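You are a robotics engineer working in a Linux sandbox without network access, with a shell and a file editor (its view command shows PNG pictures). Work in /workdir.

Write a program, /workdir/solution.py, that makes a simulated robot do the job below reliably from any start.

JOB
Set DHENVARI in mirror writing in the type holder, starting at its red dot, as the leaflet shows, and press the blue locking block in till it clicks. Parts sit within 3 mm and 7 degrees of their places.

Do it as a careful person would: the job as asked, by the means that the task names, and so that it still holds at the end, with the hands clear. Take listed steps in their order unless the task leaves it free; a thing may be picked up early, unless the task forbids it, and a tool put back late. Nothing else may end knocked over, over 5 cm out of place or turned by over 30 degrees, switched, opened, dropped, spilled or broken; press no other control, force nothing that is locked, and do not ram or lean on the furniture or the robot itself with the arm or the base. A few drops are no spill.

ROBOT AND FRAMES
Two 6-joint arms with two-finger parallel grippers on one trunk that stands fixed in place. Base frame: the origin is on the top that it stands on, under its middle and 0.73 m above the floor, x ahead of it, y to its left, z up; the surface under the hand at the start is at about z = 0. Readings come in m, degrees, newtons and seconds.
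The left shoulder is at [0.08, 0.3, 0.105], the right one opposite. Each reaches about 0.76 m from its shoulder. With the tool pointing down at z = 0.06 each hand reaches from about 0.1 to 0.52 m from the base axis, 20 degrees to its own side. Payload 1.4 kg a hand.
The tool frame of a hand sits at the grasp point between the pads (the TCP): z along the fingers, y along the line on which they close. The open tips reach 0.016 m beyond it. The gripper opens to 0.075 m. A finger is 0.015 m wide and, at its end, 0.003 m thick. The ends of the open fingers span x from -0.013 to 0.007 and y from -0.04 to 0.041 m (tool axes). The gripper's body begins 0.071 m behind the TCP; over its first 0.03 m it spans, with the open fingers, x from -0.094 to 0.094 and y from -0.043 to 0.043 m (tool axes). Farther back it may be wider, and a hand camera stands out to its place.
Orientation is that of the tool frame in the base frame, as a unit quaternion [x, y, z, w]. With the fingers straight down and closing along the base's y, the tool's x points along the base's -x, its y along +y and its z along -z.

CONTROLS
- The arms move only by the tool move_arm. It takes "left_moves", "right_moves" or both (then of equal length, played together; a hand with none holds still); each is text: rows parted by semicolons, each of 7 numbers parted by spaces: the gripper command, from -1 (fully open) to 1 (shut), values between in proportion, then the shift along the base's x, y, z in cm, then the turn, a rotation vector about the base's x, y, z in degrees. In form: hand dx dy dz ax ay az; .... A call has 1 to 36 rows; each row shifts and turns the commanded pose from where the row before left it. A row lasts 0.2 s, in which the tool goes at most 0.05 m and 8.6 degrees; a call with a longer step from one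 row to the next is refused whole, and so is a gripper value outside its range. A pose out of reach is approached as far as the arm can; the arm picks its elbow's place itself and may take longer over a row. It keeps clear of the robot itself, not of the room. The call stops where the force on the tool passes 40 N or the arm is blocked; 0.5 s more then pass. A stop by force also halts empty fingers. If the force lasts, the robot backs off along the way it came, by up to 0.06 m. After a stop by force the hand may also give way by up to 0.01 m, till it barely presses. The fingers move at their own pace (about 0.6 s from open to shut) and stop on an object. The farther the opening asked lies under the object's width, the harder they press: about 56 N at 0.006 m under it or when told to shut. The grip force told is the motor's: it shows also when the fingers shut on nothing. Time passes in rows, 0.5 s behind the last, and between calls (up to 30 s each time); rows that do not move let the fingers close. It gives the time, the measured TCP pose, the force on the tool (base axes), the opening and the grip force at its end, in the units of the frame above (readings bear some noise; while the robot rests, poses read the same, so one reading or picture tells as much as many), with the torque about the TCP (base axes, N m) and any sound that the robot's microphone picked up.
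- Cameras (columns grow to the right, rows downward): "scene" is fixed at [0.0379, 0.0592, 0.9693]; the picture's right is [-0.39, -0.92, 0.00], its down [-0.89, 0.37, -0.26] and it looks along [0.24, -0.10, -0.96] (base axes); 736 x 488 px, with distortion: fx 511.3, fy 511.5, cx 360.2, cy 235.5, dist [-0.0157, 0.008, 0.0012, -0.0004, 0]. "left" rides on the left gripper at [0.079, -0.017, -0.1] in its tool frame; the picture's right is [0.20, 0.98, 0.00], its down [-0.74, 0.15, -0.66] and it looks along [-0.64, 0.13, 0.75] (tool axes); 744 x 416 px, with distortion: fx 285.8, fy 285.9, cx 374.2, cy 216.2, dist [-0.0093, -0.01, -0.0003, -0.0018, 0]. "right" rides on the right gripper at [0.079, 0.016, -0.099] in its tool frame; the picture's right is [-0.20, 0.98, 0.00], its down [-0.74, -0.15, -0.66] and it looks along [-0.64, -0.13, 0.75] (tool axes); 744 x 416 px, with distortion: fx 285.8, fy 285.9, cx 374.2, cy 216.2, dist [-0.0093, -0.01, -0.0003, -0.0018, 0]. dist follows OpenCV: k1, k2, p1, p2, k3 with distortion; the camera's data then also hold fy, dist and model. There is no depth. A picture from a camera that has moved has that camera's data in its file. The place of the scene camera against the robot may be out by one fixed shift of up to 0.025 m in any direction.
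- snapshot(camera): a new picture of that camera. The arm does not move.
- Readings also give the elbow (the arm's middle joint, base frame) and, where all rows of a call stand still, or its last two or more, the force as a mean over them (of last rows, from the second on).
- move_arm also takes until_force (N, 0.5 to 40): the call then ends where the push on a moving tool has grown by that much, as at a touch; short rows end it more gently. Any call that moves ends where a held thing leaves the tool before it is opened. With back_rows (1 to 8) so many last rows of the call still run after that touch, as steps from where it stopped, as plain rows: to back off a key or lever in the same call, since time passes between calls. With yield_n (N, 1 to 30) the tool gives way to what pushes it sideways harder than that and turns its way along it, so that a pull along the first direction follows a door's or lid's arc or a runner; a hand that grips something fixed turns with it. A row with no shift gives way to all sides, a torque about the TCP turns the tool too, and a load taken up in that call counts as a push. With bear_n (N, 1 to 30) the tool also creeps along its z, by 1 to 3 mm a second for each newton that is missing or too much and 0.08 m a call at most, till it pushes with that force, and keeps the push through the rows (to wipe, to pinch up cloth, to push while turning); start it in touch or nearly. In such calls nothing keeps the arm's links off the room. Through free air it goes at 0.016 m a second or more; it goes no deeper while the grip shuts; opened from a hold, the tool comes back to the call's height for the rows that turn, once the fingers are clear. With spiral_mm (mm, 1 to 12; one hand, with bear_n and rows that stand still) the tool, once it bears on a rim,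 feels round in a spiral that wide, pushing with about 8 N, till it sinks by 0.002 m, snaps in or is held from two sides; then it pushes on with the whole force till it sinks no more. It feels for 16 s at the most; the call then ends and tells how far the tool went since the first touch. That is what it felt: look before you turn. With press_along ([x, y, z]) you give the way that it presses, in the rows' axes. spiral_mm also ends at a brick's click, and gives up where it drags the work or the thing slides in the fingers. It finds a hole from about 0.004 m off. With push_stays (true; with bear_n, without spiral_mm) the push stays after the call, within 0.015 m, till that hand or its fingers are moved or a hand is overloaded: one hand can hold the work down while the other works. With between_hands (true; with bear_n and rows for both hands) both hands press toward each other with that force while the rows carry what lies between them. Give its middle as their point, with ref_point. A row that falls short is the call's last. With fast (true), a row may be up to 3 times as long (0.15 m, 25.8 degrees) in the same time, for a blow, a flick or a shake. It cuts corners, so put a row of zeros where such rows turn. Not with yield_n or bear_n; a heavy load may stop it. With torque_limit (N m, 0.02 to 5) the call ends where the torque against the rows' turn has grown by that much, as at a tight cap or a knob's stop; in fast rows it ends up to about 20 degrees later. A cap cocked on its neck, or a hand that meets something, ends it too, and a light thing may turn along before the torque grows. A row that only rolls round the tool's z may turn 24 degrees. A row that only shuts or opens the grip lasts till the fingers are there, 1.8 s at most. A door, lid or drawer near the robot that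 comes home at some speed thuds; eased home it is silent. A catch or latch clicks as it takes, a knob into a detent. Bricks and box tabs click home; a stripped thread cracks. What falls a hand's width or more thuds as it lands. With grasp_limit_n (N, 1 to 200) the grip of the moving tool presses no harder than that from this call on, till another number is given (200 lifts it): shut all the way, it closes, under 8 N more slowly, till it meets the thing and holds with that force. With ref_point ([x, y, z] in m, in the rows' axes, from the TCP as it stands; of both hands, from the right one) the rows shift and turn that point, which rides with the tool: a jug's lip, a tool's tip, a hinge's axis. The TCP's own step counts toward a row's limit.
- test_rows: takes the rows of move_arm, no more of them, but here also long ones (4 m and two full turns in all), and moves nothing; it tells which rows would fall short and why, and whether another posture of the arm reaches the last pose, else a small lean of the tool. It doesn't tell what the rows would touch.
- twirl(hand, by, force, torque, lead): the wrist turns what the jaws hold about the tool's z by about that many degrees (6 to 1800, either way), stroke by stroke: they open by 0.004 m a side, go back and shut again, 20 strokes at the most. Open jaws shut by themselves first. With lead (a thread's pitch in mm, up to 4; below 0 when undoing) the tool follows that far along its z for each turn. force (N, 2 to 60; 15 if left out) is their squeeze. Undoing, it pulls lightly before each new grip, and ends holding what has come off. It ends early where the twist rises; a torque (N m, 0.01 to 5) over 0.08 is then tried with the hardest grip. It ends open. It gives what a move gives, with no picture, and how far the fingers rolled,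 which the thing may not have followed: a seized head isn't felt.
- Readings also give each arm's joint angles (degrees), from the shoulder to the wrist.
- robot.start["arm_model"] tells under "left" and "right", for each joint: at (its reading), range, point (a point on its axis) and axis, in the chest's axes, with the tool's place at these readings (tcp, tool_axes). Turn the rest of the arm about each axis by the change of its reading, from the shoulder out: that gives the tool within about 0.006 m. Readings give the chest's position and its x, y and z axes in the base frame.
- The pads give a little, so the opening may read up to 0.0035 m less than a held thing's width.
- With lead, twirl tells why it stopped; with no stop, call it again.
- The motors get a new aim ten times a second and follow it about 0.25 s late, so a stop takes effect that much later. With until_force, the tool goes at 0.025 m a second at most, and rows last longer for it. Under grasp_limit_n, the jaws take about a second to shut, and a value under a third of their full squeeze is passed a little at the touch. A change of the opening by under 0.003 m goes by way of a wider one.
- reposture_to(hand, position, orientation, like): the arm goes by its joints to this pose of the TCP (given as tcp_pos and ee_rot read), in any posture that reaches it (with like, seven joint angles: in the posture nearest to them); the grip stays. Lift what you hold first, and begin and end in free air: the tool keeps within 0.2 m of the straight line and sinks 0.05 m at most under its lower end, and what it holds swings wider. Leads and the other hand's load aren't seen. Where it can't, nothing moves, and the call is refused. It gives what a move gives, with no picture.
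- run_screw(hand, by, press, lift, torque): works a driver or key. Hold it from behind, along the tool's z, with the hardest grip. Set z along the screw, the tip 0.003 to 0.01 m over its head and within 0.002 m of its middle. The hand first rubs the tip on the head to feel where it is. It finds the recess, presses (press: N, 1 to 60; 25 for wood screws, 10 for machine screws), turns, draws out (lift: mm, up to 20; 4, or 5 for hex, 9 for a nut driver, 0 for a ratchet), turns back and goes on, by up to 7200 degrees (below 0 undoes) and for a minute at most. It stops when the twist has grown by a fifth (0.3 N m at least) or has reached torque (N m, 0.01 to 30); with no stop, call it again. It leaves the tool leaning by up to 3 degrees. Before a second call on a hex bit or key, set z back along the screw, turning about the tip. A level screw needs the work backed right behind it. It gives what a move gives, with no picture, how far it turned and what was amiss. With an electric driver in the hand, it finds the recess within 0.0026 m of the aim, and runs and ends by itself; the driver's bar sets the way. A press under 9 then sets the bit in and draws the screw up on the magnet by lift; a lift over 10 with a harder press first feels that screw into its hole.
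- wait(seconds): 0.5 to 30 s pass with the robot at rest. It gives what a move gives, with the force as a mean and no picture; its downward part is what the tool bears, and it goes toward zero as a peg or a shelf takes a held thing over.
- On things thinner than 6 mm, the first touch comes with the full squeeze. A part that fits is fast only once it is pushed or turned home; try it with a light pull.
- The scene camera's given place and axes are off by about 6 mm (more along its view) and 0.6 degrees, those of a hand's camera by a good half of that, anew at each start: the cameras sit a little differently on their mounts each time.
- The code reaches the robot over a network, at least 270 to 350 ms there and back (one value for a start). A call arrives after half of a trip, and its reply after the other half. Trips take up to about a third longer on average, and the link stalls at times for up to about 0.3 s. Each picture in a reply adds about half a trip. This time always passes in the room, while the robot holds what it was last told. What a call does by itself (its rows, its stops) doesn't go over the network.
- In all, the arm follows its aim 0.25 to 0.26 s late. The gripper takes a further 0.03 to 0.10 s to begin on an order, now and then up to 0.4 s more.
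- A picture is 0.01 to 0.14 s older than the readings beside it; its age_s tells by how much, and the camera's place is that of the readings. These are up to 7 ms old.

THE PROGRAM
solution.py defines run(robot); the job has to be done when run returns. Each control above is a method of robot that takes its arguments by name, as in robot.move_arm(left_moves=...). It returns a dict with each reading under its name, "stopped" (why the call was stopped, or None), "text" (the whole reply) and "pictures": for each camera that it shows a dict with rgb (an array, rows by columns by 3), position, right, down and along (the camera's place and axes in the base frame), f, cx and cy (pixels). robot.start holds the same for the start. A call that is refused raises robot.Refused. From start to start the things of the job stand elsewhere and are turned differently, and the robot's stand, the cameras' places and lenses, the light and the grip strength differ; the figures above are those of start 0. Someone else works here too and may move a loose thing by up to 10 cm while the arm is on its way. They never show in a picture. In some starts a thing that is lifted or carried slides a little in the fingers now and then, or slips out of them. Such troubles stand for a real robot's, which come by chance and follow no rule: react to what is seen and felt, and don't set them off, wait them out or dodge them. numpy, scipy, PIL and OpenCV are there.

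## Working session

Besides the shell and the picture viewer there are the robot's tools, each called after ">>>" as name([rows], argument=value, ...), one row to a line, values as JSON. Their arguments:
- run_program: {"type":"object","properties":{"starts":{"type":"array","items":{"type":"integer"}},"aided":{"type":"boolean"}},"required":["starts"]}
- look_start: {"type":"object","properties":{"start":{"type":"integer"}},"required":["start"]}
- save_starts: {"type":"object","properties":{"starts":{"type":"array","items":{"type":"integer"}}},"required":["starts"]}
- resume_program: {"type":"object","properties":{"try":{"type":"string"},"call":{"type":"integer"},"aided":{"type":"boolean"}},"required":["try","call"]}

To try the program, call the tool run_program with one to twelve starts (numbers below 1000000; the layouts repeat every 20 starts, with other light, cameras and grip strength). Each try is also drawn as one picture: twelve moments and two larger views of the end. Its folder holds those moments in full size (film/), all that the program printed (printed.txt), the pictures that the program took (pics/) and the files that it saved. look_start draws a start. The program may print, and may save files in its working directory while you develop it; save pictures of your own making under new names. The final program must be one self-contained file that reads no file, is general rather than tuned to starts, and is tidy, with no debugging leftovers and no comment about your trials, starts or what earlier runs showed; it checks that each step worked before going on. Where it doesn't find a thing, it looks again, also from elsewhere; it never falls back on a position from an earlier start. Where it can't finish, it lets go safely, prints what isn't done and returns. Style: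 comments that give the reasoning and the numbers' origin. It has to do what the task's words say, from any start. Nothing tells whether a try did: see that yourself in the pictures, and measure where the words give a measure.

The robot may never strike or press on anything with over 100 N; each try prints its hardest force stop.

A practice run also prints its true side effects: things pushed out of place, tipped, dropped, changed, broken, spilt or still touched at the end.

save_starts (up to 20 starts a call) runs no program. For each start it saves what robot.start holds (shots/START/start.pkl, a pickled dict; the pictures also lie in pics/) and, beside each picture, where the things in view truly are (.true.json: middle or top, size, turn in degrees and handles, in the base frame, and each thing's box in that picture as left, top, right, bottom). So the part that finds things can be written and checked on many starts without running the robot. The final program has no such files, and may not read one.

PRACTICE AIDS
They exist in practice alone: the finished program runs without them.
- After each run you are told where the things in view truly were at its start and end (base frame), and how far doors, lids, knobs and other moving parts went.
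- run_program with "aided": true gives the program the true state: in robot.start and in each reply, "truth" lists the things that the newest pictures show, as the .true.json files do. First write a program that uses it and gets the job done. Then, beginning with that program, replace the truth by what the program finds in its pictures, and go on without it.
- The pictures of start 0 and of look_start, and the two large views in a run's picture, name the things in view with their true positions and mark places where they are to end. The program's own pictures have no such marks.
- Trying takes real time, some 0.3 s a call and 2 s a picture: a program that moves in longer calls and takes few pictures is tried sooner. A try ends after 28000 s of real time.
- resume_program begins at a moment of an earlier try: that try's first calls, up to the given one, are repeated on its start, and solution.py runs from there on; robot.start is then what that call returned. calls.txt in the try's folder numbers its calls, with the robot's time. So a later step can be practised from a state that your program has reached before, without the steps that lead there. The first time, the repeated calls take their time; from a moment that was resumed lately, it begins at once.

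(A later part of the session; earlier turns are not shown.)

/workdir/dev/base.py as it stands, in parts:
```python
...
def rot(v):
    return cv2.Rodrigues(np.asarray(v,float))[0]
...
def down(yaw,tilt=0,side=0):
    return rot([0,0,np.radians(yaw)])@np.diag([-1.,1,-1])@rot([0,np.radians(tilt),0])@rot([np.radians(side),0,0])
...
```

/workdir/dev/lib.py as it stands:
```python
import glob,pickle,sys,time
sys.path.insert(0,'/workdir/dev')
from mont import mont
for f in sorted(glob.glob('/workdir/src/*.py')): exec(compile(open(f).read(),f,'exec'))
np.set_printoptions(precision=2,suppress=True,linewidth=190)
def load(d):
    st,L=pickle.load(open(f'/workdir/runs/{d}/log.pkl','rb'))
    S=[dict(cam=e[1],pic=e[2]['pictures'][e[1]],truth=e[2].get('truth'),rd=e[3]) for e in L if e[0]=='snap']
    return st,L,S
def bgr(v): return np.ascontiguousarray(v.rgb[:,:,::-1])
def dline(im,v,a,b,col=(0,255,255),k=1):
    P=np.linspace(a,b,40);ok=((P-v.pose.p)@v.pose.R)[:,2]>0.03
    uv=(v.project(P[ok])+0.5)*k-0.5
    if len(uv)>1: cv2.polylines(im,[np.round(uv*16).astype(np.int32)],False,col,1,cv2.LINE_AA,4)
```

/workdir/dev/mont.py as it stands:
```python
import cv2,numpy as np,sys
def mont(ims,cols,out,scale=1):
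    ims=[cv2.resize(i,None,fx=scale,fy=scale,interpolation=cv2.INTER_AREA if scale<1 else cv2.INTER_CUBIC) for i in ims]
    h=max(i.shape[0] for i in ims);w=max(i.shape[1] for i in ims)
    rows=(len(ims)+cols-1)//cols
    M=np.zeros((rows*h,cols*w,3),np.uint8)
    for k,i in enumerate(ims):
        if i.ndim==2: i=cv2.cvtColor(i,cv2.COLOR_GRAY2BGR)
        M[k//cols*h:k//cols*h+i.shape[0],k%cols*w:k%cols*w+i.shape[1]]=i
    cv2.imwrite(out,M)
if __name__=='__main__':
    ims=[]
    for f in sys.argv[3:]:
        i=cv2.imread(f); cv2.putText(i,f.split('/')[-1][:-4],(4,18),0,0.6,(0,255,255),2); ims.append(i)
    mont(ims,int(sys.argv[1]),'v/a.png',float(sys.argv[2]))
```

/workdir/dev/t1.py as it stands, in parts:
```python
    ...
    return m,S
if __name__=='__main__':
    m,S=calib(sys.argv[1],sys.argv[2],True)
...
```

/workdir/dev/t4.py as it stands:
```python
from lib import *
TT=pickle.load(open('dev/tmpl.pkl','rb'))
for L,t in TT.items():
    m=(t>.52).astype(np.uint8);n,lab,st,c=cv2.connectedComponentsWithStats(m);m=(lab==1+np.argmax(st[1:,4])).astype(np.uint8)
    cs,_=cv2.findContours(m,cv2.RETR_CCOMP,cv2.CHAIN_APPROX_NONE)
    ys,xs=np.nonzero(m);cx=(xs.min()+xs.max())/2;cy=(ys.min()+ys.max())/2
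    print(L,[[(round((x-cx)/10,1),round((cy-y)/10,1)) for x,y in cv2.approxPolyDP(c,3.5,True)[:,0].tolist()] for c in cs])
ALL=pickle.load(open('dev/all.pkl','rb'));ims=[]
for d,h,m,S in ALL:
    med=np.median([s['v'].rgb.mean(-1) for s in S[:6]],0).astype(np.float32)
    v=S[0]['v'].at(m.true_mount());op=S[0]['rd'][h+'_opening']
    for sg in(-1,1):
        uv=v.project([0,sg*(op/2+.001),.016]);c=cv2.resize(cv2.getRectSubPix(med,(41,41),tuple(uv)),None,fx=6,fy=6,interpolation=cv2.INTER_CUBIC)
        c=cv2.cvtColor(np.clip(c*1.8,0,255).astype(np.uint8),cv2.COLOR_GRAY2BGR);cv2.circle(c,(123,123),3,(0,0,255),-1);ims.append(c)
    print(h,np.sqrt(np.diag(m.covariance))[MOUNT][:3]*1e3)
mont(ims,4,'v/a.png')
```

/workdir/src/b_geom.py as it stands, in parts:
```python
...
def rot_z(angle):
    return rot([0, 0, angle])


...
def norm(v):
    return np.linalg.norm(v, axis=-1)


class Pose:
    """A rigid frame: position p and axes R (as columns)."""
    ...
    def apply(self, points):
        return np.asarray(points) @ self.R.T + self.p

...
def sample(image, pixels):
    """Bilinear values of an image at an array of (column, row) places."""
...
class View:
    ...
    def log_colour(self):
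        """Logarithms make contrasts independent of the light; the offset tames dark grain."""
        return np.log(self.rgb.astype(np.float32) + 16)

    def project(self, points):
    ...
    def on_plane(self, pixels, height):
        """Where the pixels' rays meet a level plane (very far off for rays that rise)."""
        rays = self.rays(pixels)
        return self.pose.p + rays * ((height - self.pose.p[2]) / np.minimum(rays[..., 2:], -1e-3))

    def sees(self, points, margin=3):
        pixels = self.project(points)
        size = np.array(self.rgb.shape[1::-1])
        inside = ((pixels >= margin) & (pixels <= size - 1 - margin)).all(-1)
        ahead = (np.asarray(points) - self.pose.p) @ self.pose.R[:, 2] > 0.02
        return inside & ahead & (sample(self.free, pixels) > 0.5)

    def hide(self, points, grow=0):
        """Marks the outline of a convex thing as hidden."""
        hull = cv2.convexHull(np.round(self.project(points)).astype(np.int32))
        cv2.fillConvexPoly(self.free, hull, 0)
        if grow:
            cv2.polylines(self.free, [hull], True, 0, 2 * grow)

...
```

View /workdir/v/a.png

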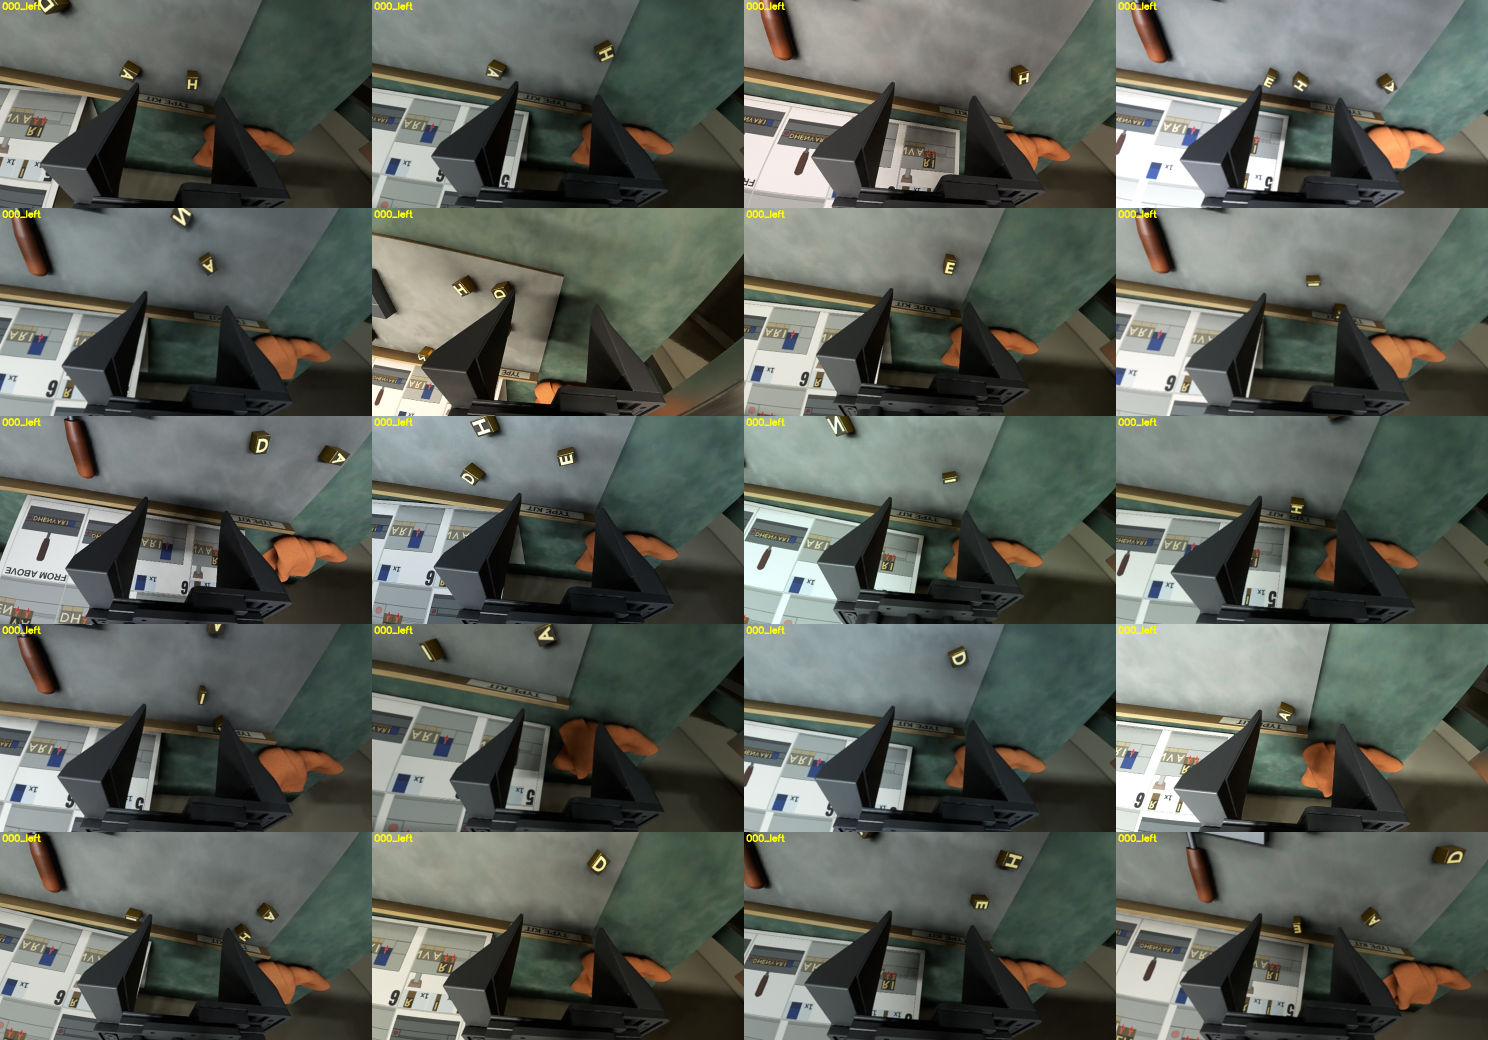

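```bash
cd /workdir; export OMP_NUM_THREADS=1 OPENBLAS_NUM_THREADS=1; python dev/t4.py | head -12; cat > dev/t6.py <<'E'
from lib import *
ALL=pickle.load(open('dev/all.pkl','rb'))
ims=[];rng=np.random.default_rng(0);C=[]
for d,h,m,S in ALL:
    for s in S:
        for t in s['truth']:
            if 'slug' in t['name'] or 'block' in t['name']:
                c=np.array(t['centre'])-s['org'];v=s['v']
                if v.sees(c,25) and norm(c-v.pose.p)<0.26: C.append((v,c,t))
print(len(C))
for i in rng.permutation(len(C))[:66]:
    v,c,t=C[i];ims.append(cv2.getRectSubPix(bgr(v),(64,64),tuple(v.project(c))))
mont(ims,11,'v/a.png',2)
E
python dev/t6.py
```

```text
d [[(np.float64(-2.3), np.float64(6.6)), (np.float64(-4.3), np.float64(5.0)), (np.float64(-5.6), np.float64(2.4)), (np.float64(-5.9), np.float64(-0.4)), (np.float64(-5.1), np.float64(-3.4)), (np.float64(-4.2), np.float64(-4.8)), (np.float64(-1.9), np.float64(-6.8)), (np.float64(0.6), np.float64(-7.4)), (np.float64(5.6), np.float64(-7.2)), (np.float64(5.7), np.float64(7.0)), (np.float64(0.7), np.float64(7.4))], [(np.float64(-0.6), np.float64(4.2)), (np.float64(2.5), np.float64(4.6)), (np.float64(3.2), np.float64(4.0)), (np.float64(3.3), np.float64(-4.0)), (np.float64(2.9), np.float64(-4.4)), (np.float64(-0.8), np.float64(-4.0)), (np.float64(-2.7), np.float64(-2.2)), (np.float64(-3.0), np.float64(1.4)), (np.float64(-2.1), np.float64(3.2))]]
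h [[(np.float64(-5.7), np.float64(7.2)), (np.float64(-6.1), np.float64(5.0)), (np.float64(-5.9), np.float64(-7.0)), (np.float64(-4.0), np.float64(-7.2)), (np.float64(-3.5), np.float64(-6.8)), (np.float64(-3.0), np.float64(-1.4)), (np.float64(1.1), np.float64(-1.4)), (np.float64(3.0), np.float64(-1.8)), (np.float64(3.2), np.float64(-7.0)), (np.float64(5.5), np.float64(-7.2)), (np.float64(6.0), np.float64(-2.8)), (np.float64(5.8), np.float64(7.2)), (np.float64(3.3), np.float64(7.0)), (np.float64(3.1), np.float64(2.2)), (np.float64(2.5), np.float64(1.4)), (np.float64(-2.9), np.float64(1.6)), (np.float64(-3.4), np.float64(2.8)), (np.float64(-3.4), np.float64(6.8)), (np.float64(-3.9), np.float64(7.4))]]
e [[(np.float64(-4.4), np.float64(7.2)), (np.float64(-4.8), np.float64(6.6)), (np.float64(-4.4), np.float64(4.6)), (np.float64(0.9), np.float64(4.6)), (np.float64(1.5), np.float64(3.6)), (np.float64(1.5), np.float64(2.0)), (np.float64(0.9), np.float64(1.4)), (np.float64(-4.3), np.float64(1.2)), (np.float64(-4.4), np.float64(-1.2)), (np.float64(1.1), np.float64(-1.4)), (np.float64(1.5), np.float64(-4.2)), (np.float64(0.7), np.float64(-4.6)), (np.float64(-4.4), np.float64(-4.8)), (np.float64(-4.9), np.float64(-5.2)), (np.float64(-4.7), np.float64(-7.2)), (np.float64(4.5), np.float64(-7.2)), (np.float64(4.9), np.float64(-6.2)), (np.float64(4.7), np.float64(7.0)), (np.float64(4.2), np.float64(7.4))]]
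n [[(np.float64(6.0), np.float64(7.4)), (np.float64(4.6), np.float64(7.6)), (np.float64(3.6), np.float64(7.1)), (np.float64(-3.0), np.float64(-1.6)), (np.float64(-3.6), np.float64(-0.8)), (np.float64(-3.8), np.float64(6.8)), (np.float64(-4.6), np.float64(7.3)), (np.float64(-6.4), np.float64(7.0)), (np.float64(-5.8), np.float64(-7.4)), (np.float64(-4.8), np.float64(-7.6)), (np.float64(-3.4), np.float64(-7.0)), (np.float64(3.2), np.float64(1.7)), (np.float64(3.6), np.float64(1.4)), (np.float64(4.0), np.float64(-6.8)), (np.float64(5.6), np.float64(-7.2)), (np.float64(6.4), np.float64(-6.7))]]
v [[(np.float64(-5.1), np.float64(7.3)), (np.float64(-5.4), np.float64(6.3)), (np.float64(-0.8), np.float64(-6.8)), (np.float64(0.0), np.float64(-7.3)), (np.float64(2.1), np.float64(-2.7)), (np.float64(5.3), np.float64(7.0)), (np.float64(4.1), np.float64(7.3)), (np.float64(2.9), np.float64(6.7)), (np.float64(0.5), np.float64(0.0)), (np.float64(-0.3), np.float64(-0.7)), (np.float64(-3.0), np.float64(6.8))]]
a [[(np.float64(-0.6), np.float64(7.2)), (np.float64(-2.8), np.float64(3.2)), (np.float64(-6.2), np.float64(-6.8)), (np.float64(-5.6), np.float64(-7.4)), (np.float64(-3.6), np.float64(-6.8)), (np.float64(-2.2), np.float64(-3.8)), (np.float64(-0.6), np.float64(-3.2)), (np.float64(2.0), np.float64(-3.6)), (np.float64(3.8), np.float64(-7.2)), (np.float64(6.0), np.float64(-7.2)), (np.float64(6.2), np.float64(-6.0)), (np.float64(1.0), np.float64(7.2))], [(np.float64(0.0), np.float64(1.8)), (np.float64(0.6), np.float64(0.4)), (np.float64(0.4), np.float64(-0.4)), (np.float64(-0.8), np.float64(-0.0)), (np.float64(-0.6), np.float64(1.4))]]
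r [[(np.float64(5.0), np.float64(7.3)), (np.float64(-0.1), np.float64(7.2)), (np.float64(-2.3), np.float64(5.6)), (np.float64(-3.0), np.float64(2.7)), (np.float64(-1.6), np.float64(-0.7)), (np.float64(-5.0), np.float64(-6.0)), (np.float64(-5.1), np.float64(-7.4)), (np.float64(-2.4), np.float64(-7.3)), (np.float64(1.6), np.float64(-1.7)), (np.float64(2.5), np.float64(-2.2)), (np.float64(2.8), np.float64(-7.1)), (np.float64(4.3), np.float64(-7.4)), (np.float64(5.3), np.float64(-7.0))], [(np.float64(1.2), np.float64(4.6)), (np.float64(2.0), np.float64(4.6)), (np.float64(2.5), np.float64(3.8)), (np.float64(2.5), np.float64(2.1)), (np.float64(1.9), np.float64(1.5)), (np.float64(0.0), np.float64(2.6)), (np.float64(0.2), np.float64(3.9))]]
i [[(np.float64(-1.0), np.float64(7.4)), (np.float64(-1.6), np.float64(6.6)), (np.float64(-1.4), np.float64(-6.8)), (np.float64(0.8), np.float64(-7.4)), (np.float64(1.4), np.float64(-7.0)), (np.float64(1.6), np.float64(-5.2)), (np.float64(1.4), np.float64(6.8)), (np.float64(0.8), np.float64(7.4))]]
o [[(np.float64(-0.4), np.float64(7.3)), (np.float64(-3.2), np.float64(6.5)), (np.float64(-5.2), np.float64(4.7)), (np.float64(-6.3), np.float64(2.4)), (np.float64(-6.6), np.float64(-1.0)), (np.float64(-6.1), np.float64(-3.2)), (np.float64(-4.5), np.float64(-5.5)), (np.float64(-2.4), np.float64(-6.9)), (np.float64(0.6), np.float64(-7.3)), (np.float64(3.1), np.float64(-6.5)), (np.float64(5.1), np.float64(-4.8)), (np.float64(6.4), np.float64(-2.1)), (np.float64(6.6), np.float64(0.7)), (np.float64(6.2), np.float64(2.9)), (np.float64(4.3), np.float64(5.7)), (np.float64(2.4), np.float64(6.9))], [(np.float64(-0.6), np.float64(4.4)), (np.float64(2.3), np.float64(3.6)), (np.float64(3.9), np.float64(1.0)), (np.float64(3.4), np.float64(-2.5)), (np.float64(0.7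), np.float64(-4.4)), (np.float64(-1.1), np.float64(-4.3)), (np.float64(-2.3), np.float64(-3.6)), (np.float64(-3.9), np.float64(-0.8)), (np.float64(-3.3), np.float64(2.6)), (np.float64(-2.3), np.float64(3.7))]]
s [[(np.float64(-3.9), np.float64(6.6)), (np.float64(-4.6), np.float64(5.6)), (np.float64(-4.2), np.float64(3.0)), (np.float64(-0.4), np.float64(4.6)), (np.float64(1.1), np.float64(4.2)), (np.float64(1.6), np.float64(3.4)), (np.float64(0.7), np.float64(2.2)), (np.float64(-3.9), np.float64(-0.4)), (np.float64(-5.1), np.float64(-3.2)), (np.float64(-4.4), np.float64(-5.2)), (np.float64(-3.3), np.float64(-6.4)), (np.float64(-0.4), np.float64(-7.2)), (np.float64(2.0), np.float64(-7.2)), (np.float64(4.7), np.float64(-6.2)), (np.float64(5.1), np.float64(-5.6)), (np.float64(4.9), np.float64(-2.6)), (np.float64(1.2), np.float64(-4.6)), (np.float64(-0.7), np.float64(-4.6)), (np.float64(-1.7), np.float64(-3.8)), (np.float64(-0.9), np.float64(-2.2)), (np.float64(4.3), np.float64(1.0)), (np.float64(5.1), np.float64(3.0)), (np.float64(4.4), np.float64(5.4)), (np.float64(3.5), np.float64(6.2)), (np.float64(0.6), np.float64(7.2)), (np.float64(-1.7), np.float64(7.2))]]
left [0.26 0.76 1.63]
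right [0.23 0.77 2.2 ]
166
```

View /workdir/v/a.png

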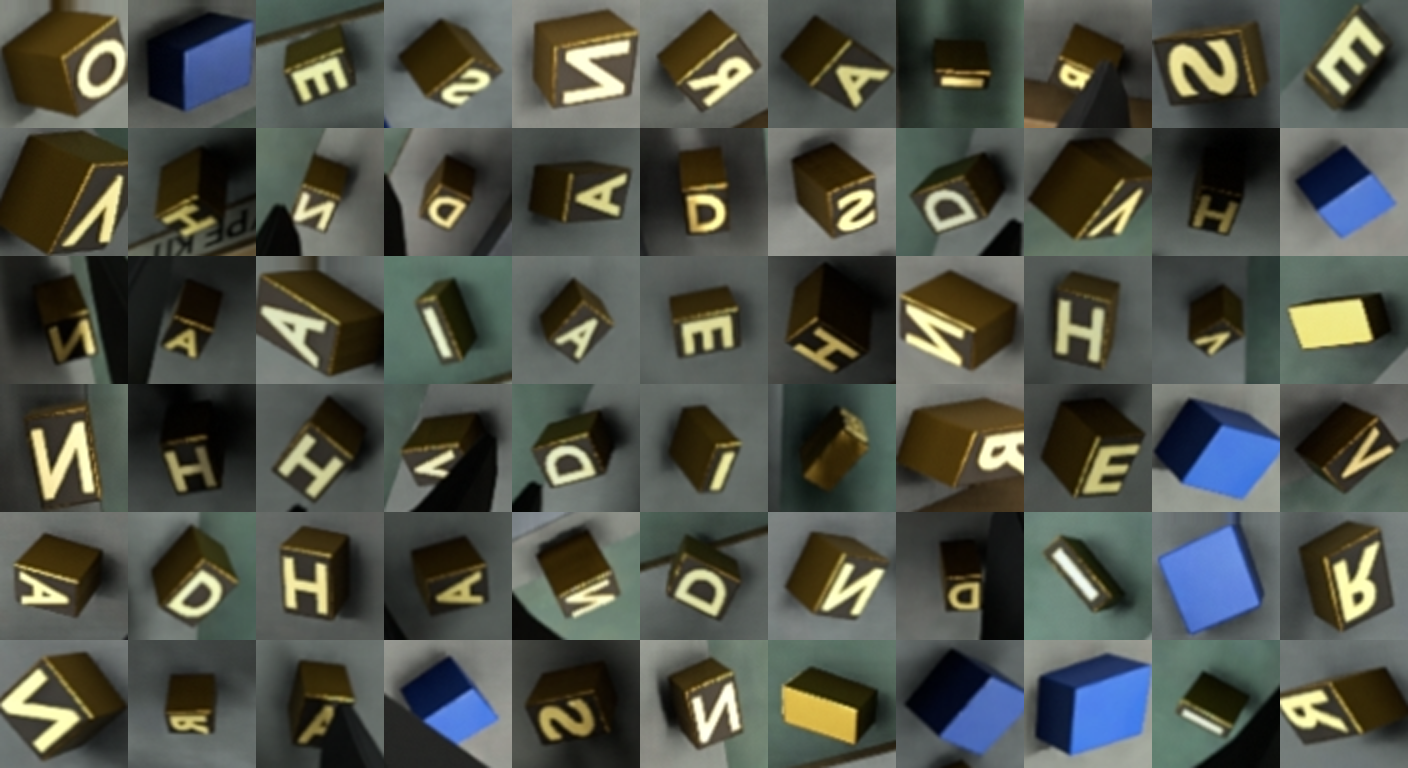

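```bash
cd /workdir; export OMP_NUM_THREADS=1 OPENBLAS_NUM_THREADS=1; cat > src/d_parts.py <<'E'


# ------------------------------------------------------------------------------- the parts
class Kind:
    """A sort of part. Its axes: x along the line of type, y up the letter, z out of the face."""

    def __init__(self, name, width, outlines=(), height=24, symmetric=False):
        self.name, self.symmetric = name, symmetric
        self.size = np.array([width, 20, height]) * MM
        # The face as a picture of 0.1 mm pixels, blurred as the cameras blur it.
        ink = np.zeros((281, 281), np.float32)
        cv2.fillPoly(ink, [np.round(np.reshape(o, (-1, 2)) * 10 + 140).astype(np.int32) for o in outlines], 1)
        self.ink = cv2.GaussianBlur(ink, (0, 0), 6)
        # Test points keep 1 mm from the face's edges, which glint.
        x, y = np.meshgrid(np.linspace(1 - width / 2, width / 2 - 1, width), np.linspace(-9, 9, 21))
        self.face = np.stack([x.ravel(), y.ravel(), np.full(x.size, height / 2)], -1) * MM
        self.face_ink = self.ink_at(self.face)

    def ink_at(self, points):
        return sample(self.ink, points[..., :2] / MM * 10 + 140)


def oval(half_x, half_y):
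    return [(half_x * np.cos(a), half_y * np.sin(a)) for a in np.arange(24) * 15 * DEG]


# Widths and mirrored letters (x, y, x, y, ... in mm), traced from pictures of the slugs.
SLUGS = {kind.name: kind for kind in [
    Kind("D", 15, [(5.8, 7.4, 0.5, 7.4, -2.3, 6.6, -4.4, 4.9, -5.6, 2.4, -5.9, 0, -5.6, -2.4, -4.4, -4.9, -2.3, -6.6,
                    0.5, -7.4, 5.8, -7.4),
                   (3.2, 4.6, -0.4, 4.3, -2.1, 3.1, -3, 1.2, -3, -1.2, -2.1, -3.1, -0.4, -4.3, 3.2, -4.6)]),
    Kind("H", 15, [(-6, 7.4, -6, -7.4, -3.2, -7.4, -3.2, -1.4, 3.2, -1.4, 3.2, -7.4, 6, -7.4, 6, 7.4, 3.2, 7.4,
                    3.2, 1.4, -3.2, 1.4, -3.2, 7.4)], symmetric=True),
    Kind("E", 13, [(-4.8, 7.4, -4.8, 4.6, 1.6, 4.6, 1.6, 1.35, -4.4, 1.35, -4.4, -1.35, 1.6, -1.35, 1.6, -4.6,
                    -4.8, -4.6, -4.8, -7.4, 4.8, -7.4, 4.8, 7.4)]),
    Kind("N", 15, [(6.3, 7.4, 3.7, 7.4, -3.6, -2.4, -3.6, 7.4, -6.3, 7.4, -6.3, -7.4, -3.7, -7.4, 3.6, 2.4,
                    3.6, -7.4, 6.3, -7.4)], symmetric=True),
    Kind("V", 14, [(-5.6, 7.4, -0.5, -7.4, 0.5, -7.4, 5.6, 7.4, 2.9, 7.4, 0, -1.2, -2.9, 7.4)]),
    Kind("A", 16, [(-1, 7.4, -6.5, -7.4, -3.8, -7.4, -2.1, -3.4, 2.1, -3.4, 3.8, -7.4, 6.5, -7.4, 1, 7.4),
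                   (0, 2.4, -1.1, -0.6, 1.1, -0.6)]),
    Kind("R", 14, [(5.3, 7.4, 0, 7.3, -2.3, 5.6, -3, 2.7, -1.6, -0.7, -5.5, -7.4, -2.4, -7.4, 1.6, -1.6, 2.6, -1.6,
                    2.6, -7.4, 5.3, -7.4), (2.6, 4.7, 0.7, 4.5, -0.1, 3.1, 0.7, 1.7, 2.6, 1.3)]),
    Kind("I", 8, [(-1.5, 7.4, -1.5, -7.4, 1.5, -7.4, 1.5, 7.4)], symmetric=True),
    Kind("O", 16, [oval(6.7, 7.4), oval(3.9, 4.4)], symmetric=True),
    Kind("S", 13, [(-3.9, 6.6, -4.7, 5.7, -4.5, 2.8, -0.4, 4.6, 1.1, 4.3, 1.7, 3.5, 0.7, 2.2, -4, -0.5, -5.1, -3.1,
                    -4.4, -5.3, -3.3, -6.4, -0.5, -7.3, 1.9, -7.3, 3.9, -6.6, 4.7, -5.7, 4.5, -2.8, 0.4, -4.6,
                    -1.1, -4.3, -1.7, -3.5, -0.7, -2.2, 4, 0.5, 5.1, 3.1, 4.4, 5.3, 3.3, 6.4, 0.5, 7.3, -1.9, 7.3)],
         symmetric=True)]}
BLOCK = Kind("block", 18, height=21, symmetric=True)
UNREAD = [Kind("?", 8), Kind("?", 14)]   # slugs whose letter has not been seen yet
# Ways to rest: face up, on either of the four sides, face down.
FACE_UP, FACE_DOWN = np.eye(3), rot([np.pi, 0, 0])
ON_SIDES = [rot([0, 90 * DEG, 0]) @ rot_z(quarter * 90 * DEG) for quarter in range(4)]


class Part:
    """A part as last seen. The distance of that sighting tells how exact it is."""

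    def __init__(self, kind, pose, distance=np.inf):
        self.kind, self.pose, self.distance = kind, pose, distance

    def corners(self):
        return self.pose.apply(corners(self.kind.size))

    def upright(self):
        return self.pose.R[2, 2] > 0.9


def half_height(kind, R):
    return np.abs(R[..., 2, :]) @ kind.size / 2


def ground(points):
    """Height of the surface that would bear a part at these places."""
    x, y = points[..., 0], np.abs(points[..., 1])
    return np.select([(np.abs(x) < 3 * MM) & (y < SLOT_HALF[1]),
                      (np.abs(x) < HOLDER_HALF[0]) & (y < HOLDER_HALF[1]),
                      (x > BOARD_X[0]) & (x < BOARD_X[1]) & (y < BOARD_HALF_Y)],
                     [SLOT_FLOOR, HOLDER_TOP, BOARD_TOP], 0.0)


LEVELS = (0.0, BOARD_TOP, SLOT_FLOOR, HOLDER_TOP)
# A box's twelve edges: the signs of their two faces, and five points on each (in sizes).
EDGE_FACES = np.array([e for e in itertools.product((-1, 0, 1), repeat=3) if e.count(0) == 1])
EDGE_POINTS = EDGE_FACES[:, None] / 2 + (EDGE_FACES == 0)[:, None] * np.linspace(-0.38, 0.38, 5)[:, None]
SLIDE_AND_TURN = np.array([[MM, 0, 0, 0, 0, 0], [0, MM, 0, 0, 0, 0], [0, 0, 0, 0, 0, 5 * DEG]])


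def letter_patterns():
    """Every letter at every 10 degrees on a common grid of 1 mm: the ink and the face's area."""
    x, y = np.meshgrid(*[np.arange(-10, 11) * MM] * 2)
    grid = np.stack([x.ravel(), y.ravel(), np.zeros(x.size)], -1)
    names = [(kind, rot_z(step * 10 * DEG)) for kind in SLUGS.values() for step in range(36)]
    area = np.array([(np.abs(grid @ R) < kind.size / 2 - 0.4 * MM).all(-1) for kind, R in names], np.float32)
    ink = np.array([kind.ink_at(grid @ R) for kind, R in names])
    ink = (ink - (ink * area).sum(1, keepdims=True) / area.sum(1, keepdims=True)) * area
    return names, ink / norm(ink)[:, None], area


PATTERN_NAMES, PATTERN_INK, PATTERN_AREA = letter_patterns()


class PartFinder:
    """Finds and measures parts in one picture whose camera pose is known."""

    def __init__(self, view):
        self.view = view
        self.colour = cv2.GaussianBlur(view.log_colour(), (0, 0), 0.7)
        self.light = cv2.GaussianBlur(view.rgb.astype(np.float32).mean(-1), (0, 0), 0.6)
        # The board is grey, so its red-to-blue ratio is the picture's colour cast.
        warmth = self.colour[..., 0] - self.colour[..., 2]
        board = np.stack(np.meshgrid(np.linspace(*BOARD_X, 30), np.linspace(-1, 1, 80) * BOARD_HALF_Y, BOARD_TOP), -1)
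        board = board[view.sees(board) & (ground(board) == BOARD_TOP)]
        if len(board) > 20:
            warmth = warmth - np.median(sample(warmth, view.project(board)))
        # In that logarithmic ratio brass lies at 0.4 to 1.2, the block at -0.7 to -1.2 and
        # bare steel above -0.3. The handle is told from brass by its lack of green.
        redness = self.colour[..., 0] - self.colour[..., 1]
        self.brass = np.clip((warmth - 0.1) / 0.3, 0, 1) * (redness < 0.2 + 0.25 * warmth)
        self.blue = np.clip((-warmth - 0.25) / 0.4, 0, 1)

    def outline_score(self, kind, p, R, reach=1.2):
        """For each pose, how well the box's edges lie on the picture's (0 to 1)."""
        view = self.view
        eye = np.einsum("nji,nj->ni", R, view.pose.p - p)
        facing = (eye[:, None] * EDGE_FACES > kind.size / 2).sum(-1)   # 1: outline, 2: inner edge
        pixels = view.project(p[:, None, None] + (EDGE_POINTS * kind.size) @ R.transpose(0, 2, 1)[:, None])
        along = pixels[:, :, -1] - pixels[:, :, 0]
        length = norm(along) + 1e-6
        normal = along[..., ::-1] * (1, -1) / length[..., None]
        normal *= np.sign((normal * (pixels[:, :, 2] - view.project(p)[:, None])).sum(-1, keepdims=True))
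        step = reach * normal[:, :, None]
        contrast = ((sample(self.colour, pixels + step) - sample(self.colour, pixels - step)) ** 2).mean(-1)
        stuff = self.blue if kind is BLOCK else self.brass
        filled = sample(stuff, pixels - 1.5 * step) - sample(stuff, pixels + 1.5 * step)
        inside = ((pixels > 2) & (pixels < np.array(self.light.shape[::-1]) - 3)).all(-1)
        visible = (sample(view.free, pixels + step) * inside) * length[..., None]
        edges, rim = visible * (facing > 0)[..., None], visible * (facing == 1)[..., None]
        # A contrast of 0.25 counts half; the added pixels make a mostly hidden box score low.
        return (0.6 * (edges * contrast / (contrast + 0.25 ** 2)).sum((1, 2)) / (edges.sum((1, 2)) + 30)
                + 0.4 * (rim * filled).sum((1, 2)) / (rim.sum((1, 2)) + 30))

    def letter_score(self, kind, p, R):
        """For each pose, the correlation of the face with the letter (0 if mostly hidden)."""
        points = p[:, None] + kind.face @ R.transpose(0, 2, 1)
        weight = self.view.sees(points, 1) * 1.0
        count = weight.sum(1, keepdims=True) + 1e-6
        light, ink = [(values - (values * weight).sum(1, keepdims=True) / count) * weight
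                      for values in (sample(self.light, self.view.project(points)), kind.face_ink)]
        match = (light * ink).sum(1) / (np.sqrt((light ** 2).sum(1) + 9 * count[:, 0]) * norm(ink) + 1e-6)
        return match * np.clip(weight.mean(1) / 0.8, 0, 1)

    def score(self, kind, p, R):
        outline = self.outline_score(kind, p, R)
        return outline + 2 * self.letter_score(kind, p, R) if kind.name in SLUGS else outline

    def scores(self, part):
        """The letter's and the outline's score of one part."""
        arguments = (part.kind, part.pose.p[None], part.pose.R[None])
        return self.letter_score(*arguments)[0], self.outline_score(*arguments)[0]

    def refine(self, kind, pose, freedoms=SLIDE_AND_TURN, steps=(1, 0.5, 0.25, 0.12), cost=None):
        """Climbs to the best score by ever smaller steps along the freedoms: score and part."""
        moves = np.array(list(itertools.product((0, -1, 1), repeat=len(freedoms)))) @ freedoms
        for step in steps:
            for _ in range(5):
                p = pose.p + step * moves[:, :3]
                R = Rotation.from_rotvec(step * moves[:, 3:]).as_matrix() @ pose.R
                scores = self.score(kind, p, R) - (cost(p, R) if cost else 0)
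                best = np.argmax(scores)
                pose = Pose(p[best], R[best])
                if best == 0:
                    break
        return scores[best], Part(kind, pose, norm(pose.p - self.view.pose.p))

    def best_of(self, guesses):
        """Refines each guess (kind, pose) roughly and the best one fully."""
        _, part = max((self.refine(*guess, steps=(1, 0.5)) for guess in guesses), key=lambda fit: fit[0])
        return self.refine(part.kind, part.pose, steps=(0.25, 0.12))[1]

    def standing_slug(self, blob):
        """The best match for a slug that stands face up in this blob of pixels, or None."""
        guesses = []
        for level in LEVELS:
            top = level + 24 * MM
            spots = self.view.on_plane(blob, top)
            low, high = np.percentile(spots, [1, 99], axis=0)
            if not (ground(spots) == level).any() or norm(high - low) > 0.3:
                continue
            x, y = np.meshgrid(*[np.arange(low[i] - 11 * MM, high[i] + 12 * MM, MM) for i in (0, 1)])
            plane = np.stack([x, y, np.full(x.shape, top)], -1)
            windows = np.lib.stride_tricks.sliding_window_view(sample(self.light, self.view.project(plane)), (21, 21))
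            centres = plane[10:-10, 10:-10] - 12 * MM * UP
            possible = (ground(centres) == level) & (sample(self.brass, self.view.project(centres - 4 * MM * UP)) > 0.1)
            possible |= (ground(centres) == level) & (norm(centres[..., :2] - spots[:, :2].mean(0)) < 8 * MM)
            if not possible.any():
                continue
            light, centres = windows[possible].reshape(-1, 441), centres[possible]
            area = PATTERN_AREA.sum(1)
            spread = light ** 2 @ PATTERN_AREA.T - (light @ PATTERN_AREA.T) ** 2 / area
            match = light @ PATTERN_INK.T / np.sqrt(np.maximum(spread, 0) + 9 * area)
            for first in range(0, len(PATTERN_NAMES), 36):
                place, turn = np.unravel_index(np.argmax(match[:, first:first + 36]), (len(match), 36))
                kind, R = PATTERN_NAMES[first + turn]
                guesses.append((match[place, first + turn], kind, Pose(centres[place], R)))
        guesses = [guess[1:] for guess in sorted(guesses, key=lambda guess: -guess[0])[:4] if guess[0] > 0.6]
        return self.best_of(guesses) if guesses else None

    def plain_box(self, blob, kinds, rests):
        """The best match for a box in this blob of pixels, judged by its edges alone, or None."""
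        shifts = np.array([(x, y, 0) for x in (-3, 0, 3) for y in (-3, 0, 3)]) * MM
        guesses = []
        for level, kind, rest in itertools.product(LEVELS, kinds, rests):
            centre = self.view.on_plane(blob.mean(0), level + half_height(kind, rest))
            if (ground(centre + shifts) == level).any():
                R = np.repeat([rot_z(step * 15 * DEG) @ rest for step in range(12)], len(shifts), 0)
                p = np.tile(centre + shifts, (12, 1))
                scores = self.outline_score(kind, p, R, reach=2.5)
                guesses += [(scores[i], kind, Pose(p[i], R[i])) for i in np.argsort(-scores)[:2]]
        guesses = [guess[1:] for guess in sorted(guesses, key=lambda guess: -guess[0])[:6]]
        return self.best_of(guesses) if guesses else None

    def read_end(self, box):
        """Reads the letter on the near end of a lying slug; if that is blank, it is on the other."""
        toward = (self.view.pose.p - box.pose.p) / box.distance
        R = box.pose.R if box.pose.R[:, 2] @ toward > 0 else box.pose.R @ FACE_DOWN
        guesses = []
        for kind, quarter in itertools.product(SLUGS.values(), range(4)):
            turned = R @ rot_z(quarter * 90 * DEG)
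            rise = half_height(kind, turned) - half_height(box.kind, R)
            if abs(kind.size[0] - box.kind.size[0]) < 3 * MM and abs(rise) < 3.5 * MM:
                guesses.append((kind, Pose(box.pose.p + rise * toward / toward[2], turned)))
        if R[:, 2] @ toward > 0.3:   # flatter than this, the face is under 10 pixels high
            part = self.best_of(guesses)
            if self.scores(part)[0] > 0.75:
                return part
        return Part(box.kind, Pose(box.pose.p, R @ FACE_DOWN), box.distance)

    def blobs(self, mask):
        """Pixels of each patch that is about as large as a part and lies in front of the rail."""
        mask = cv2.morphologyEx(mask.astype(np.uint8), cv2.MORPH_CLOSE, np.ones((5, 5)))
        count, labels, stats, centres = cv2.connectedComponentsWithStats(mask)
        for i in range(1, count):
            spot = self.view.on_plane(centres[i], BOARD_TOP + 12 * MM)
            distance = norm(spot - self.view.pose.p)
            area = stats[i, cv2.CC_STAT_AREA] * (distance / self.view.focal[0] / MM) ** 2
            if distance < 0.3 and spot[0] < RAIL_X + 15 * MM and area > 70 and stats[i, cv2.CC_STAT_AREA] > 80:
                yield np.argwhere(labels == i)[:, ::-1].astype(float)

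    def find_all(self, known=()):
        """Every part in the picture besides the known ones."""
        search = self.view.at(self.view.pose)
        search.free = self.view.free.copy()
        # The wooden rail, the leaflet behind it and the handle have colours like brass.
        for y in np.arange(-0.6, 0.6, 0.04):
            search.hide(list(itertools.product((RAIL_X - MM, RAIL_X + 0.2), (y, y + 0.04), (BOARD_TOP, RAIL_TOP))), 1)
        search.hide(list(itertools.product((0.045, 0.132), (-0.011, 0.011), (BOARD_TOP, HOLDER_TOP))), 1)
        for part in known:
            search.hide(part.corners(), 3)
        found = []
        for _ in range(3):   # parts that overlap in the picture come off one at a time
            new = [self.slug_in(blob) for blob in self.blobs(self.brass * search.free > 0.5)]
            new = [part for part in new if part and all(norm(part.pose.p - old.pose.p) > 7 * MM for old in found)]
            for part in new:
                search.hide(part.corners(), 3)
            found += new
            if not new:
                break
        for blob in self.blobs(self.blue * search.free > 0.5):
            part = self.plain_box(blob, [BLOCK], [FACE_UP] + ON_SIDES[:2])
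            if part and self.scores(part)[1] > 0.55:
                found.append(part)
        return found

    def slug_in(self, blob):
        part = self.standing_slug(blob)
        if part:
            letter, outline = self.scores(part)
            if letter > 0.82 and outline > 0.3:
                return part
        box = self.plain_box(blob, UNREAD, ON_SIDES[:2] + [FACE_DOWN])
        if box is None or self.scores(box)[1] < 0.55:
            return None
        return box if abs(box.pose.R[2, 2]) > 0.5 else self.read_end(box)
E
cat > dev/t7.py <<'E'
from lib import *
ALL=pickle.load(open('dev/all.pkl','rb'))
def nm(t): return 'block' if 'block' in t['name'] else t['name'][7].upper()
def drawpart(im,v,part,col=(0,255,255),k=1):
    for e,f in zip(EDGE_POINTS,EDGE_FACES):
        d=(f==0)*0.5;a,b=part.pose.apply(np.array([f/2-d,f/2+d])*part.kind.size);dline(im,v,a,b,col,k)
def crop(v,c,parts,txt):
    k=3;im=cv2.resize(bgr(v),None,fx=k,fy=k,interpolation=cv2.INTER_CUBIC)
    for p in parts: drawpart(im,v,p,k=k)
    c=cv2.getRectSubPix(im,(180,180),tuple(v.project(c)*k));cv2.putText(c,txt,(2,12),0,0.42,(255,255,255),1);return c
if __name__=='__main__':
  bad=[];E=[];t0=time.time();n=0;B=[]
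  for d,h,m,S in ALL:
    for s in S:
        v=s['v'];F=PartFinder(v);P=F.find_all();n+=1
        T=[t for t in s['truth'] if 'slug' in t['name'] or 'block' in t['name']];hit=set()
        for p in P:
            sc=F.scores(p)
            t=min(T,key=lambda t:norm(np.array(t['centre'])-s['org']-p.pose.p)) if T else None
            e=(p.pose.p+s['org']-t['centre'])*1e3 if t else np.ones(3)*99
            if t and norm(e)<5 and (nm(t)==p.kind.name or p.kind.name=='?' and t['tilt']):
                hit.add(t['name']);per=180 if p.kind.symmetric else 360
                ye=(np.degrees(np.arctan2(p.pose.R[1,0],p.pose.R[0,0]))-t['yaw']+per/2)%per-per/2
                if t['tilt']: print('lying',p.kind.name,e,p.pose.R[:,2],np.array(sc),'%.2f'%p.distance,t['yaw'])
                elif p.kind is BLOCK: B.append(np.r_[e,ye,p.pose.R[2,2],sc[1],p.distance])
                else: E.append(np.r_[e,ye,sc,p.distance])
            else: bad.append(crop(v,p.pose.p,[p],'FP %s %s %.2f %.2f d%.2f'%(p.kind.name,nm(t) if t and norm(e)<20 else '-',*sc,p.distance)))
        for t in T:
            c=np.array(t['centre'])-s['org']
            if t['name'] not in hit and v.sees(c+corners(np.ones(3)*.02),3).all() and norm(c-v.pose.p)<0.27: bad.append(crop(v,c,[],'miss %s d%.2f'%(nm(t),norm(c-v.pose.p))))
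  print('t/pic',(time.time()-t0)/n,len(E),len(bad));E=np.array(E)
  print(np.percentile(E,[0,5,50,95,100],axis=0));print(np.array(B))
  mont(bad[:40],8,'v/a.png')
E
python dev/t7.py
```

```text
lying ? [ 0.73 -2.    0.  ] [-0.55 -0.84 -0.  ] [0.   0.76] 0.28 145.0
lying ? [0.47 0.41 2.  ] [ 0.  0. -1.] [0.   0.64] 0.21 145.0
lying ? [-1.44  0.18  0.  ] [0.15 0.99 0.  ] [0.   0.69] 0.27 145.0
lying ? [-0.85  1.07  0.  ] [0.56 0.83 0.  ] [0.  0.7] 0.28 145.0
lying ? [-0.36  0.54  0.  ] [0.56 0.83 0.  ] [0.   0.65] 0.22 145.0
t/pic 0.4098632136980693 149 86
[[-0.7  -2.35  0.   -3.    0.84  0.37  0.15]
 [-0.55 -1.34  0.   -1.53  0.91  0.49  0.18]
 [-0.01 -0.21  0.    0.    0.96  0.61  0.24]
 [ 0.46  0.58  0.    1.5   0.99  0.7   0.29]
 [ 2.01  2.87  0.    3.15  1.    0.75  0.29]]
[[  0.36  -0.35  -0.5   -0.25   1.     0.76   0.18]
 [  0.73  -0.27  -0.5    1.     1.     0.73   0.18]
 [ -0.73  -1.8   -0.5   -1.5    1.     0.65   0.22]
 [  4.09   1.49  -2.     2.9    0.     0.78   0.29]
 [  0.27   0.72  -0.5   -0.25   1.     0.74   0.3 ]
 [  0.31  -0.    -0.5    0.35   1.     0.77   0.2 ]
 [ -0.     0.59  -0.5   -0.25   1.     0.79   0.24]
 [ -0.01   0.43  -0.5    0.35   1.     0.79   0.24]
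 [  0.28   0.98  -1.     0.4    0.     0.79   0.22]
 [  0.13   0.31  -0.5    1.6    1.     0.75   0.18]
 [ -0.07   0.98  -0.5    0.4    1.     0.82   0.24]
 [ -0.38  -2.15  -0.5   -1.4    1.     0.65   0.25]
 [ -0.9   -1.14  -0.5    3.     1.     0.7    0.28]
 [  0.39   0.71  -0.5   -1.35   1.     0.82   0.23]
 [  1.85   2.8   -2.   -89.5    0.     0.78   0.27]
 [  0.04   2.26  -1.     0.5    0.     0.76   0.29]
 [  0.3    0.33  -0.5   -1.35   1.     0.8    0.21]
 [  0.62   3.15  -1.    -3.25   0.     0.71   0.29]]
```

View /workdir/v/a.png

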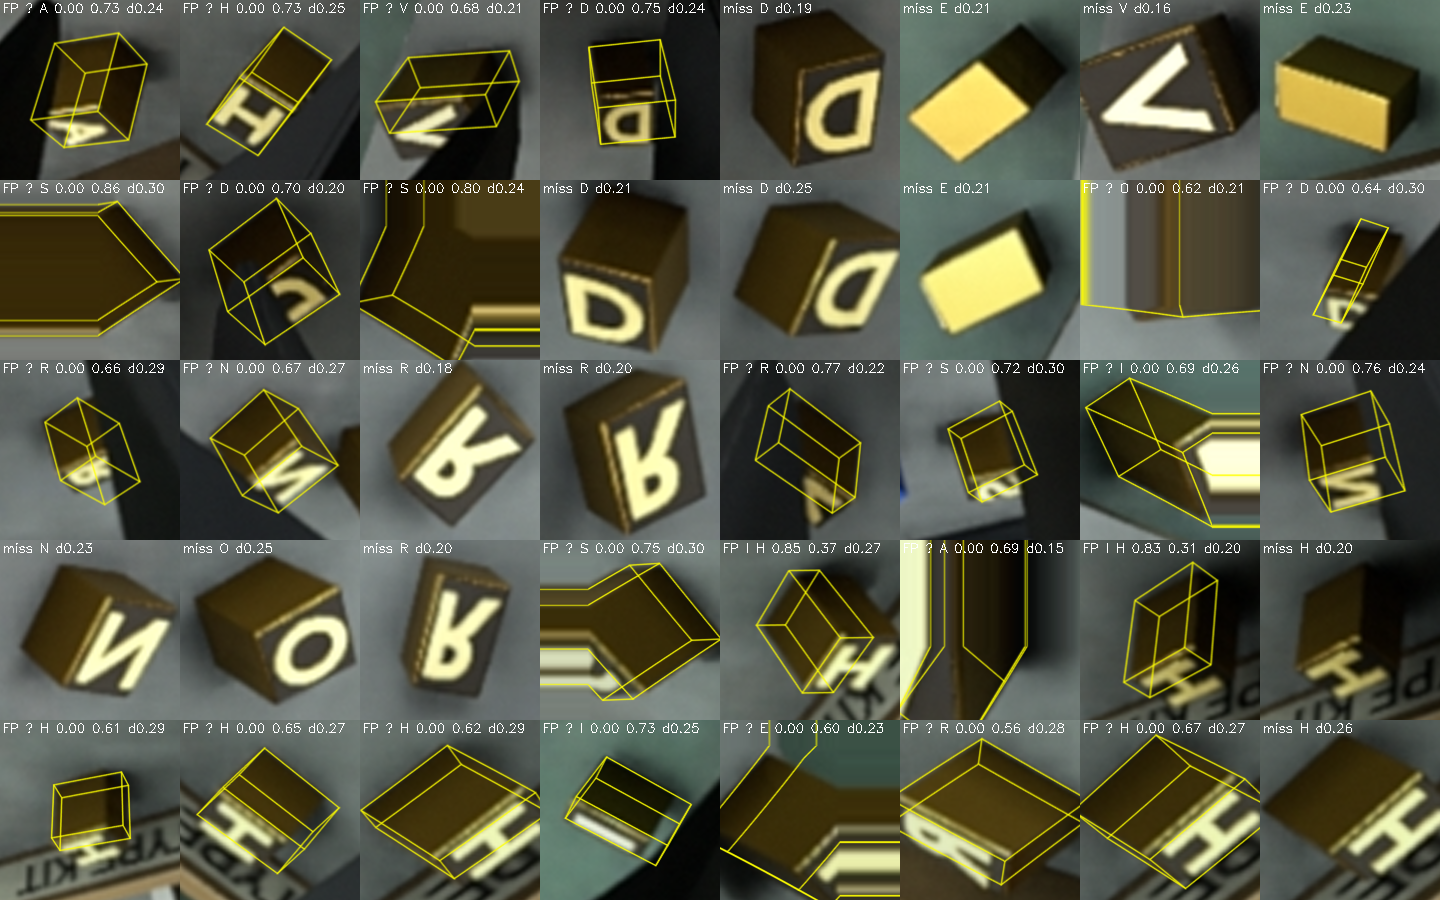

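```bash
cd /workdir; export OMP_NUM_THREADS=1 OPENBLAS_NUM_THREADS=1; python - <<'E'
s=open('src/d_parts.py').read()
a=s.index("        guesses = []\n        for level in LEVELS:");b=s.index("            area = PATTERN_AREA.sum(1)")
s=s[:a]+'''        outline = cv2.convexHull(blob.astype(np.int32))
        covered = cv2.fillConvexPoly(np.zeros_like(self.light), outline, 1)
        cv2.polylines(covered, [outline], True, 1, 7)
        guesses = []
        for level in LEVELS:
            # Seen from any side, a point low inside the slug lies behind brass.
            spots = self.view.on_plane(outline[:, 0], level + 7 * MM)
            low, high = spots.min(0), spots.max(0)
            if norm(high - low) > 0.25:
                continue
            x, y = np.meshgrid(*[np.arange(low[i] - 13 * MM, high[i] + 14 * MM, MM) for i in (0, 1)])
            plane = np.stack([x, y, np.full(x.shape, level + 24 * MM)], -1)
            centres = plane[10:-10, 10:-10] - 12 * MM * UP
            possible = (ground(centres) == level) & (sample(covered, self.view.project(centres - 5 * MM * UP)) > 0)
            if not possible.any():
                continue
            windows = np.lib.stride_tricks.sliding_window_view(sample(self.light, self.view.project(plane)), (21, 21))
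            light, centres = windows[possible].reshape(-1, 441), centres[possible]
'''+s[b:]
a=s.index("        search = self.view.at(self.view.pose)");b=s.index("        for part in known:")
s=s[:a]+'''        search = self.view.at(self.view.pose)
        search.free = self.view.free.copy()
        # The wooden rail, the leaflet behind it and the handle have colours like brass.
        coloured = np.argwhere(np.maximum(self.brass, self.blue) > 0.5)
        if len(coloured) == 0:
            return []
        low, high = (self.view.on_plane(coloured[:, ::-1], height) for height in (BOARD_TOP, RAIL_TOP))
        behind = np.maximum(low[:, 0], high[:, 0]) > RAIL_X - 1.5 * MM
        middle = (low + high) / 2
        handle = (np.abs(middle[:, 1]) < 13 * MM) & (np.abs(middle[:, 0] - 0.09) < 0.045)
        search.free[tuple(coloured[behind | handle].T)] = 0
'''+s[b:]
s=s.replace("if part and self.scores(part)[1] > 0.55:\n                found.append(part)","if self.plausible(part):\n                found.append(part)")
s=s.replace("        if box is None or self.scores(box)[1] < 0.55:\n","        if not self.plausible(box):\n")
s=s.replace('''    def slug_in(self, blob):''','''    def plausible(self, box):
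        """Edges alone tell little, so such a box has to be wholly in view."""
        return (box is not None and self.scores(box)[1] > 0.6
                and self.view.sees(box.pose.apply(corners(box.kind.size + 4 * MM))).all())

    def slug_in(self, blob):''')
s=s.replace("letter > 0.82 and outline > 0.3","letter > 0.82 and outline > (0.45 if part.kind.name == \"I\" else 0.3)")
open('src/d_parts.py','w').write(s)
E
python dev/t7.py
```

```text
lying ? [0.47 0.41 2.  ] [ 0.  0. -1.] [0.   0.64] 0.21 145.0
lying ? [-0.19 -0.91  0.  ] [-0.54 -0.84 -0.  ] [0.   0.62] 0.21 145.0
lying ? [-1.44  0.18  0.  ] [0.15 0.99 0.  ] [0.   0.69] 0.27 145.0
lying ? [-0.85  1.07  0.  ] [0.56 0.83 0.  ] [0.  0.7] 0.28 145.0
lying ? [-0.23 -0.93  0.  ] [-0.56 -0.83 -0.  ] [0.   0.67] 0.21 145.0
lying ? [-0.36  0.54  0.  ] [0.56 0.83 0.  ] [0.   0.65] 0.22 145.0
t/pic 0.4596282303333282 197 10
[[-0.98 -2.38  0.   -2.5   0.84  0.37  0.15]
 [-0.57 -1.32  0.   -1.6   0.91  0.5   0.18]
 [ 0.01 -0.17  0.    0.15  0.97  0.61  0.23]
 [ 0.51  0.79  0.    1.63  0.99  0.7   0.29]
 [ 1.96  2.93  0.    2.6   1.    0.75  0.31]]
[[-0.73 -1.8  -0.5  -1.5   1.    0.65  0.22]
 [ 4.09  1.49 -2.    2.9   0.    0.78  0.29]
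 [ 0.27  0.72 -0.5  -0.25  1.    0.74  0.3 ]
 [ 0.31 -0.   -0.5   0.35  1.    0.77  0.2 ]
 [-0.01  0.43 -0.5   0.35  1.    0.79  0.24]
 [ 0.13  0.31 -0.5   1.6   1.    0.75  0.18]
 [-0.07  0.98 -0.5   0.4   1.    0.82  0.24]
 [-0.9  -1.14 -0.5   3.    1.    0.7   0.28]
 [ 0.39  0.71 -0.5  -1.35  1.    0.82  0.23]
 [ 0.3   0.33 -0.5  -1.35  1.    0.8   0.21]
 [ 0.62  3.15 -1.   -3.25  0.    0.71  0.29]]
```

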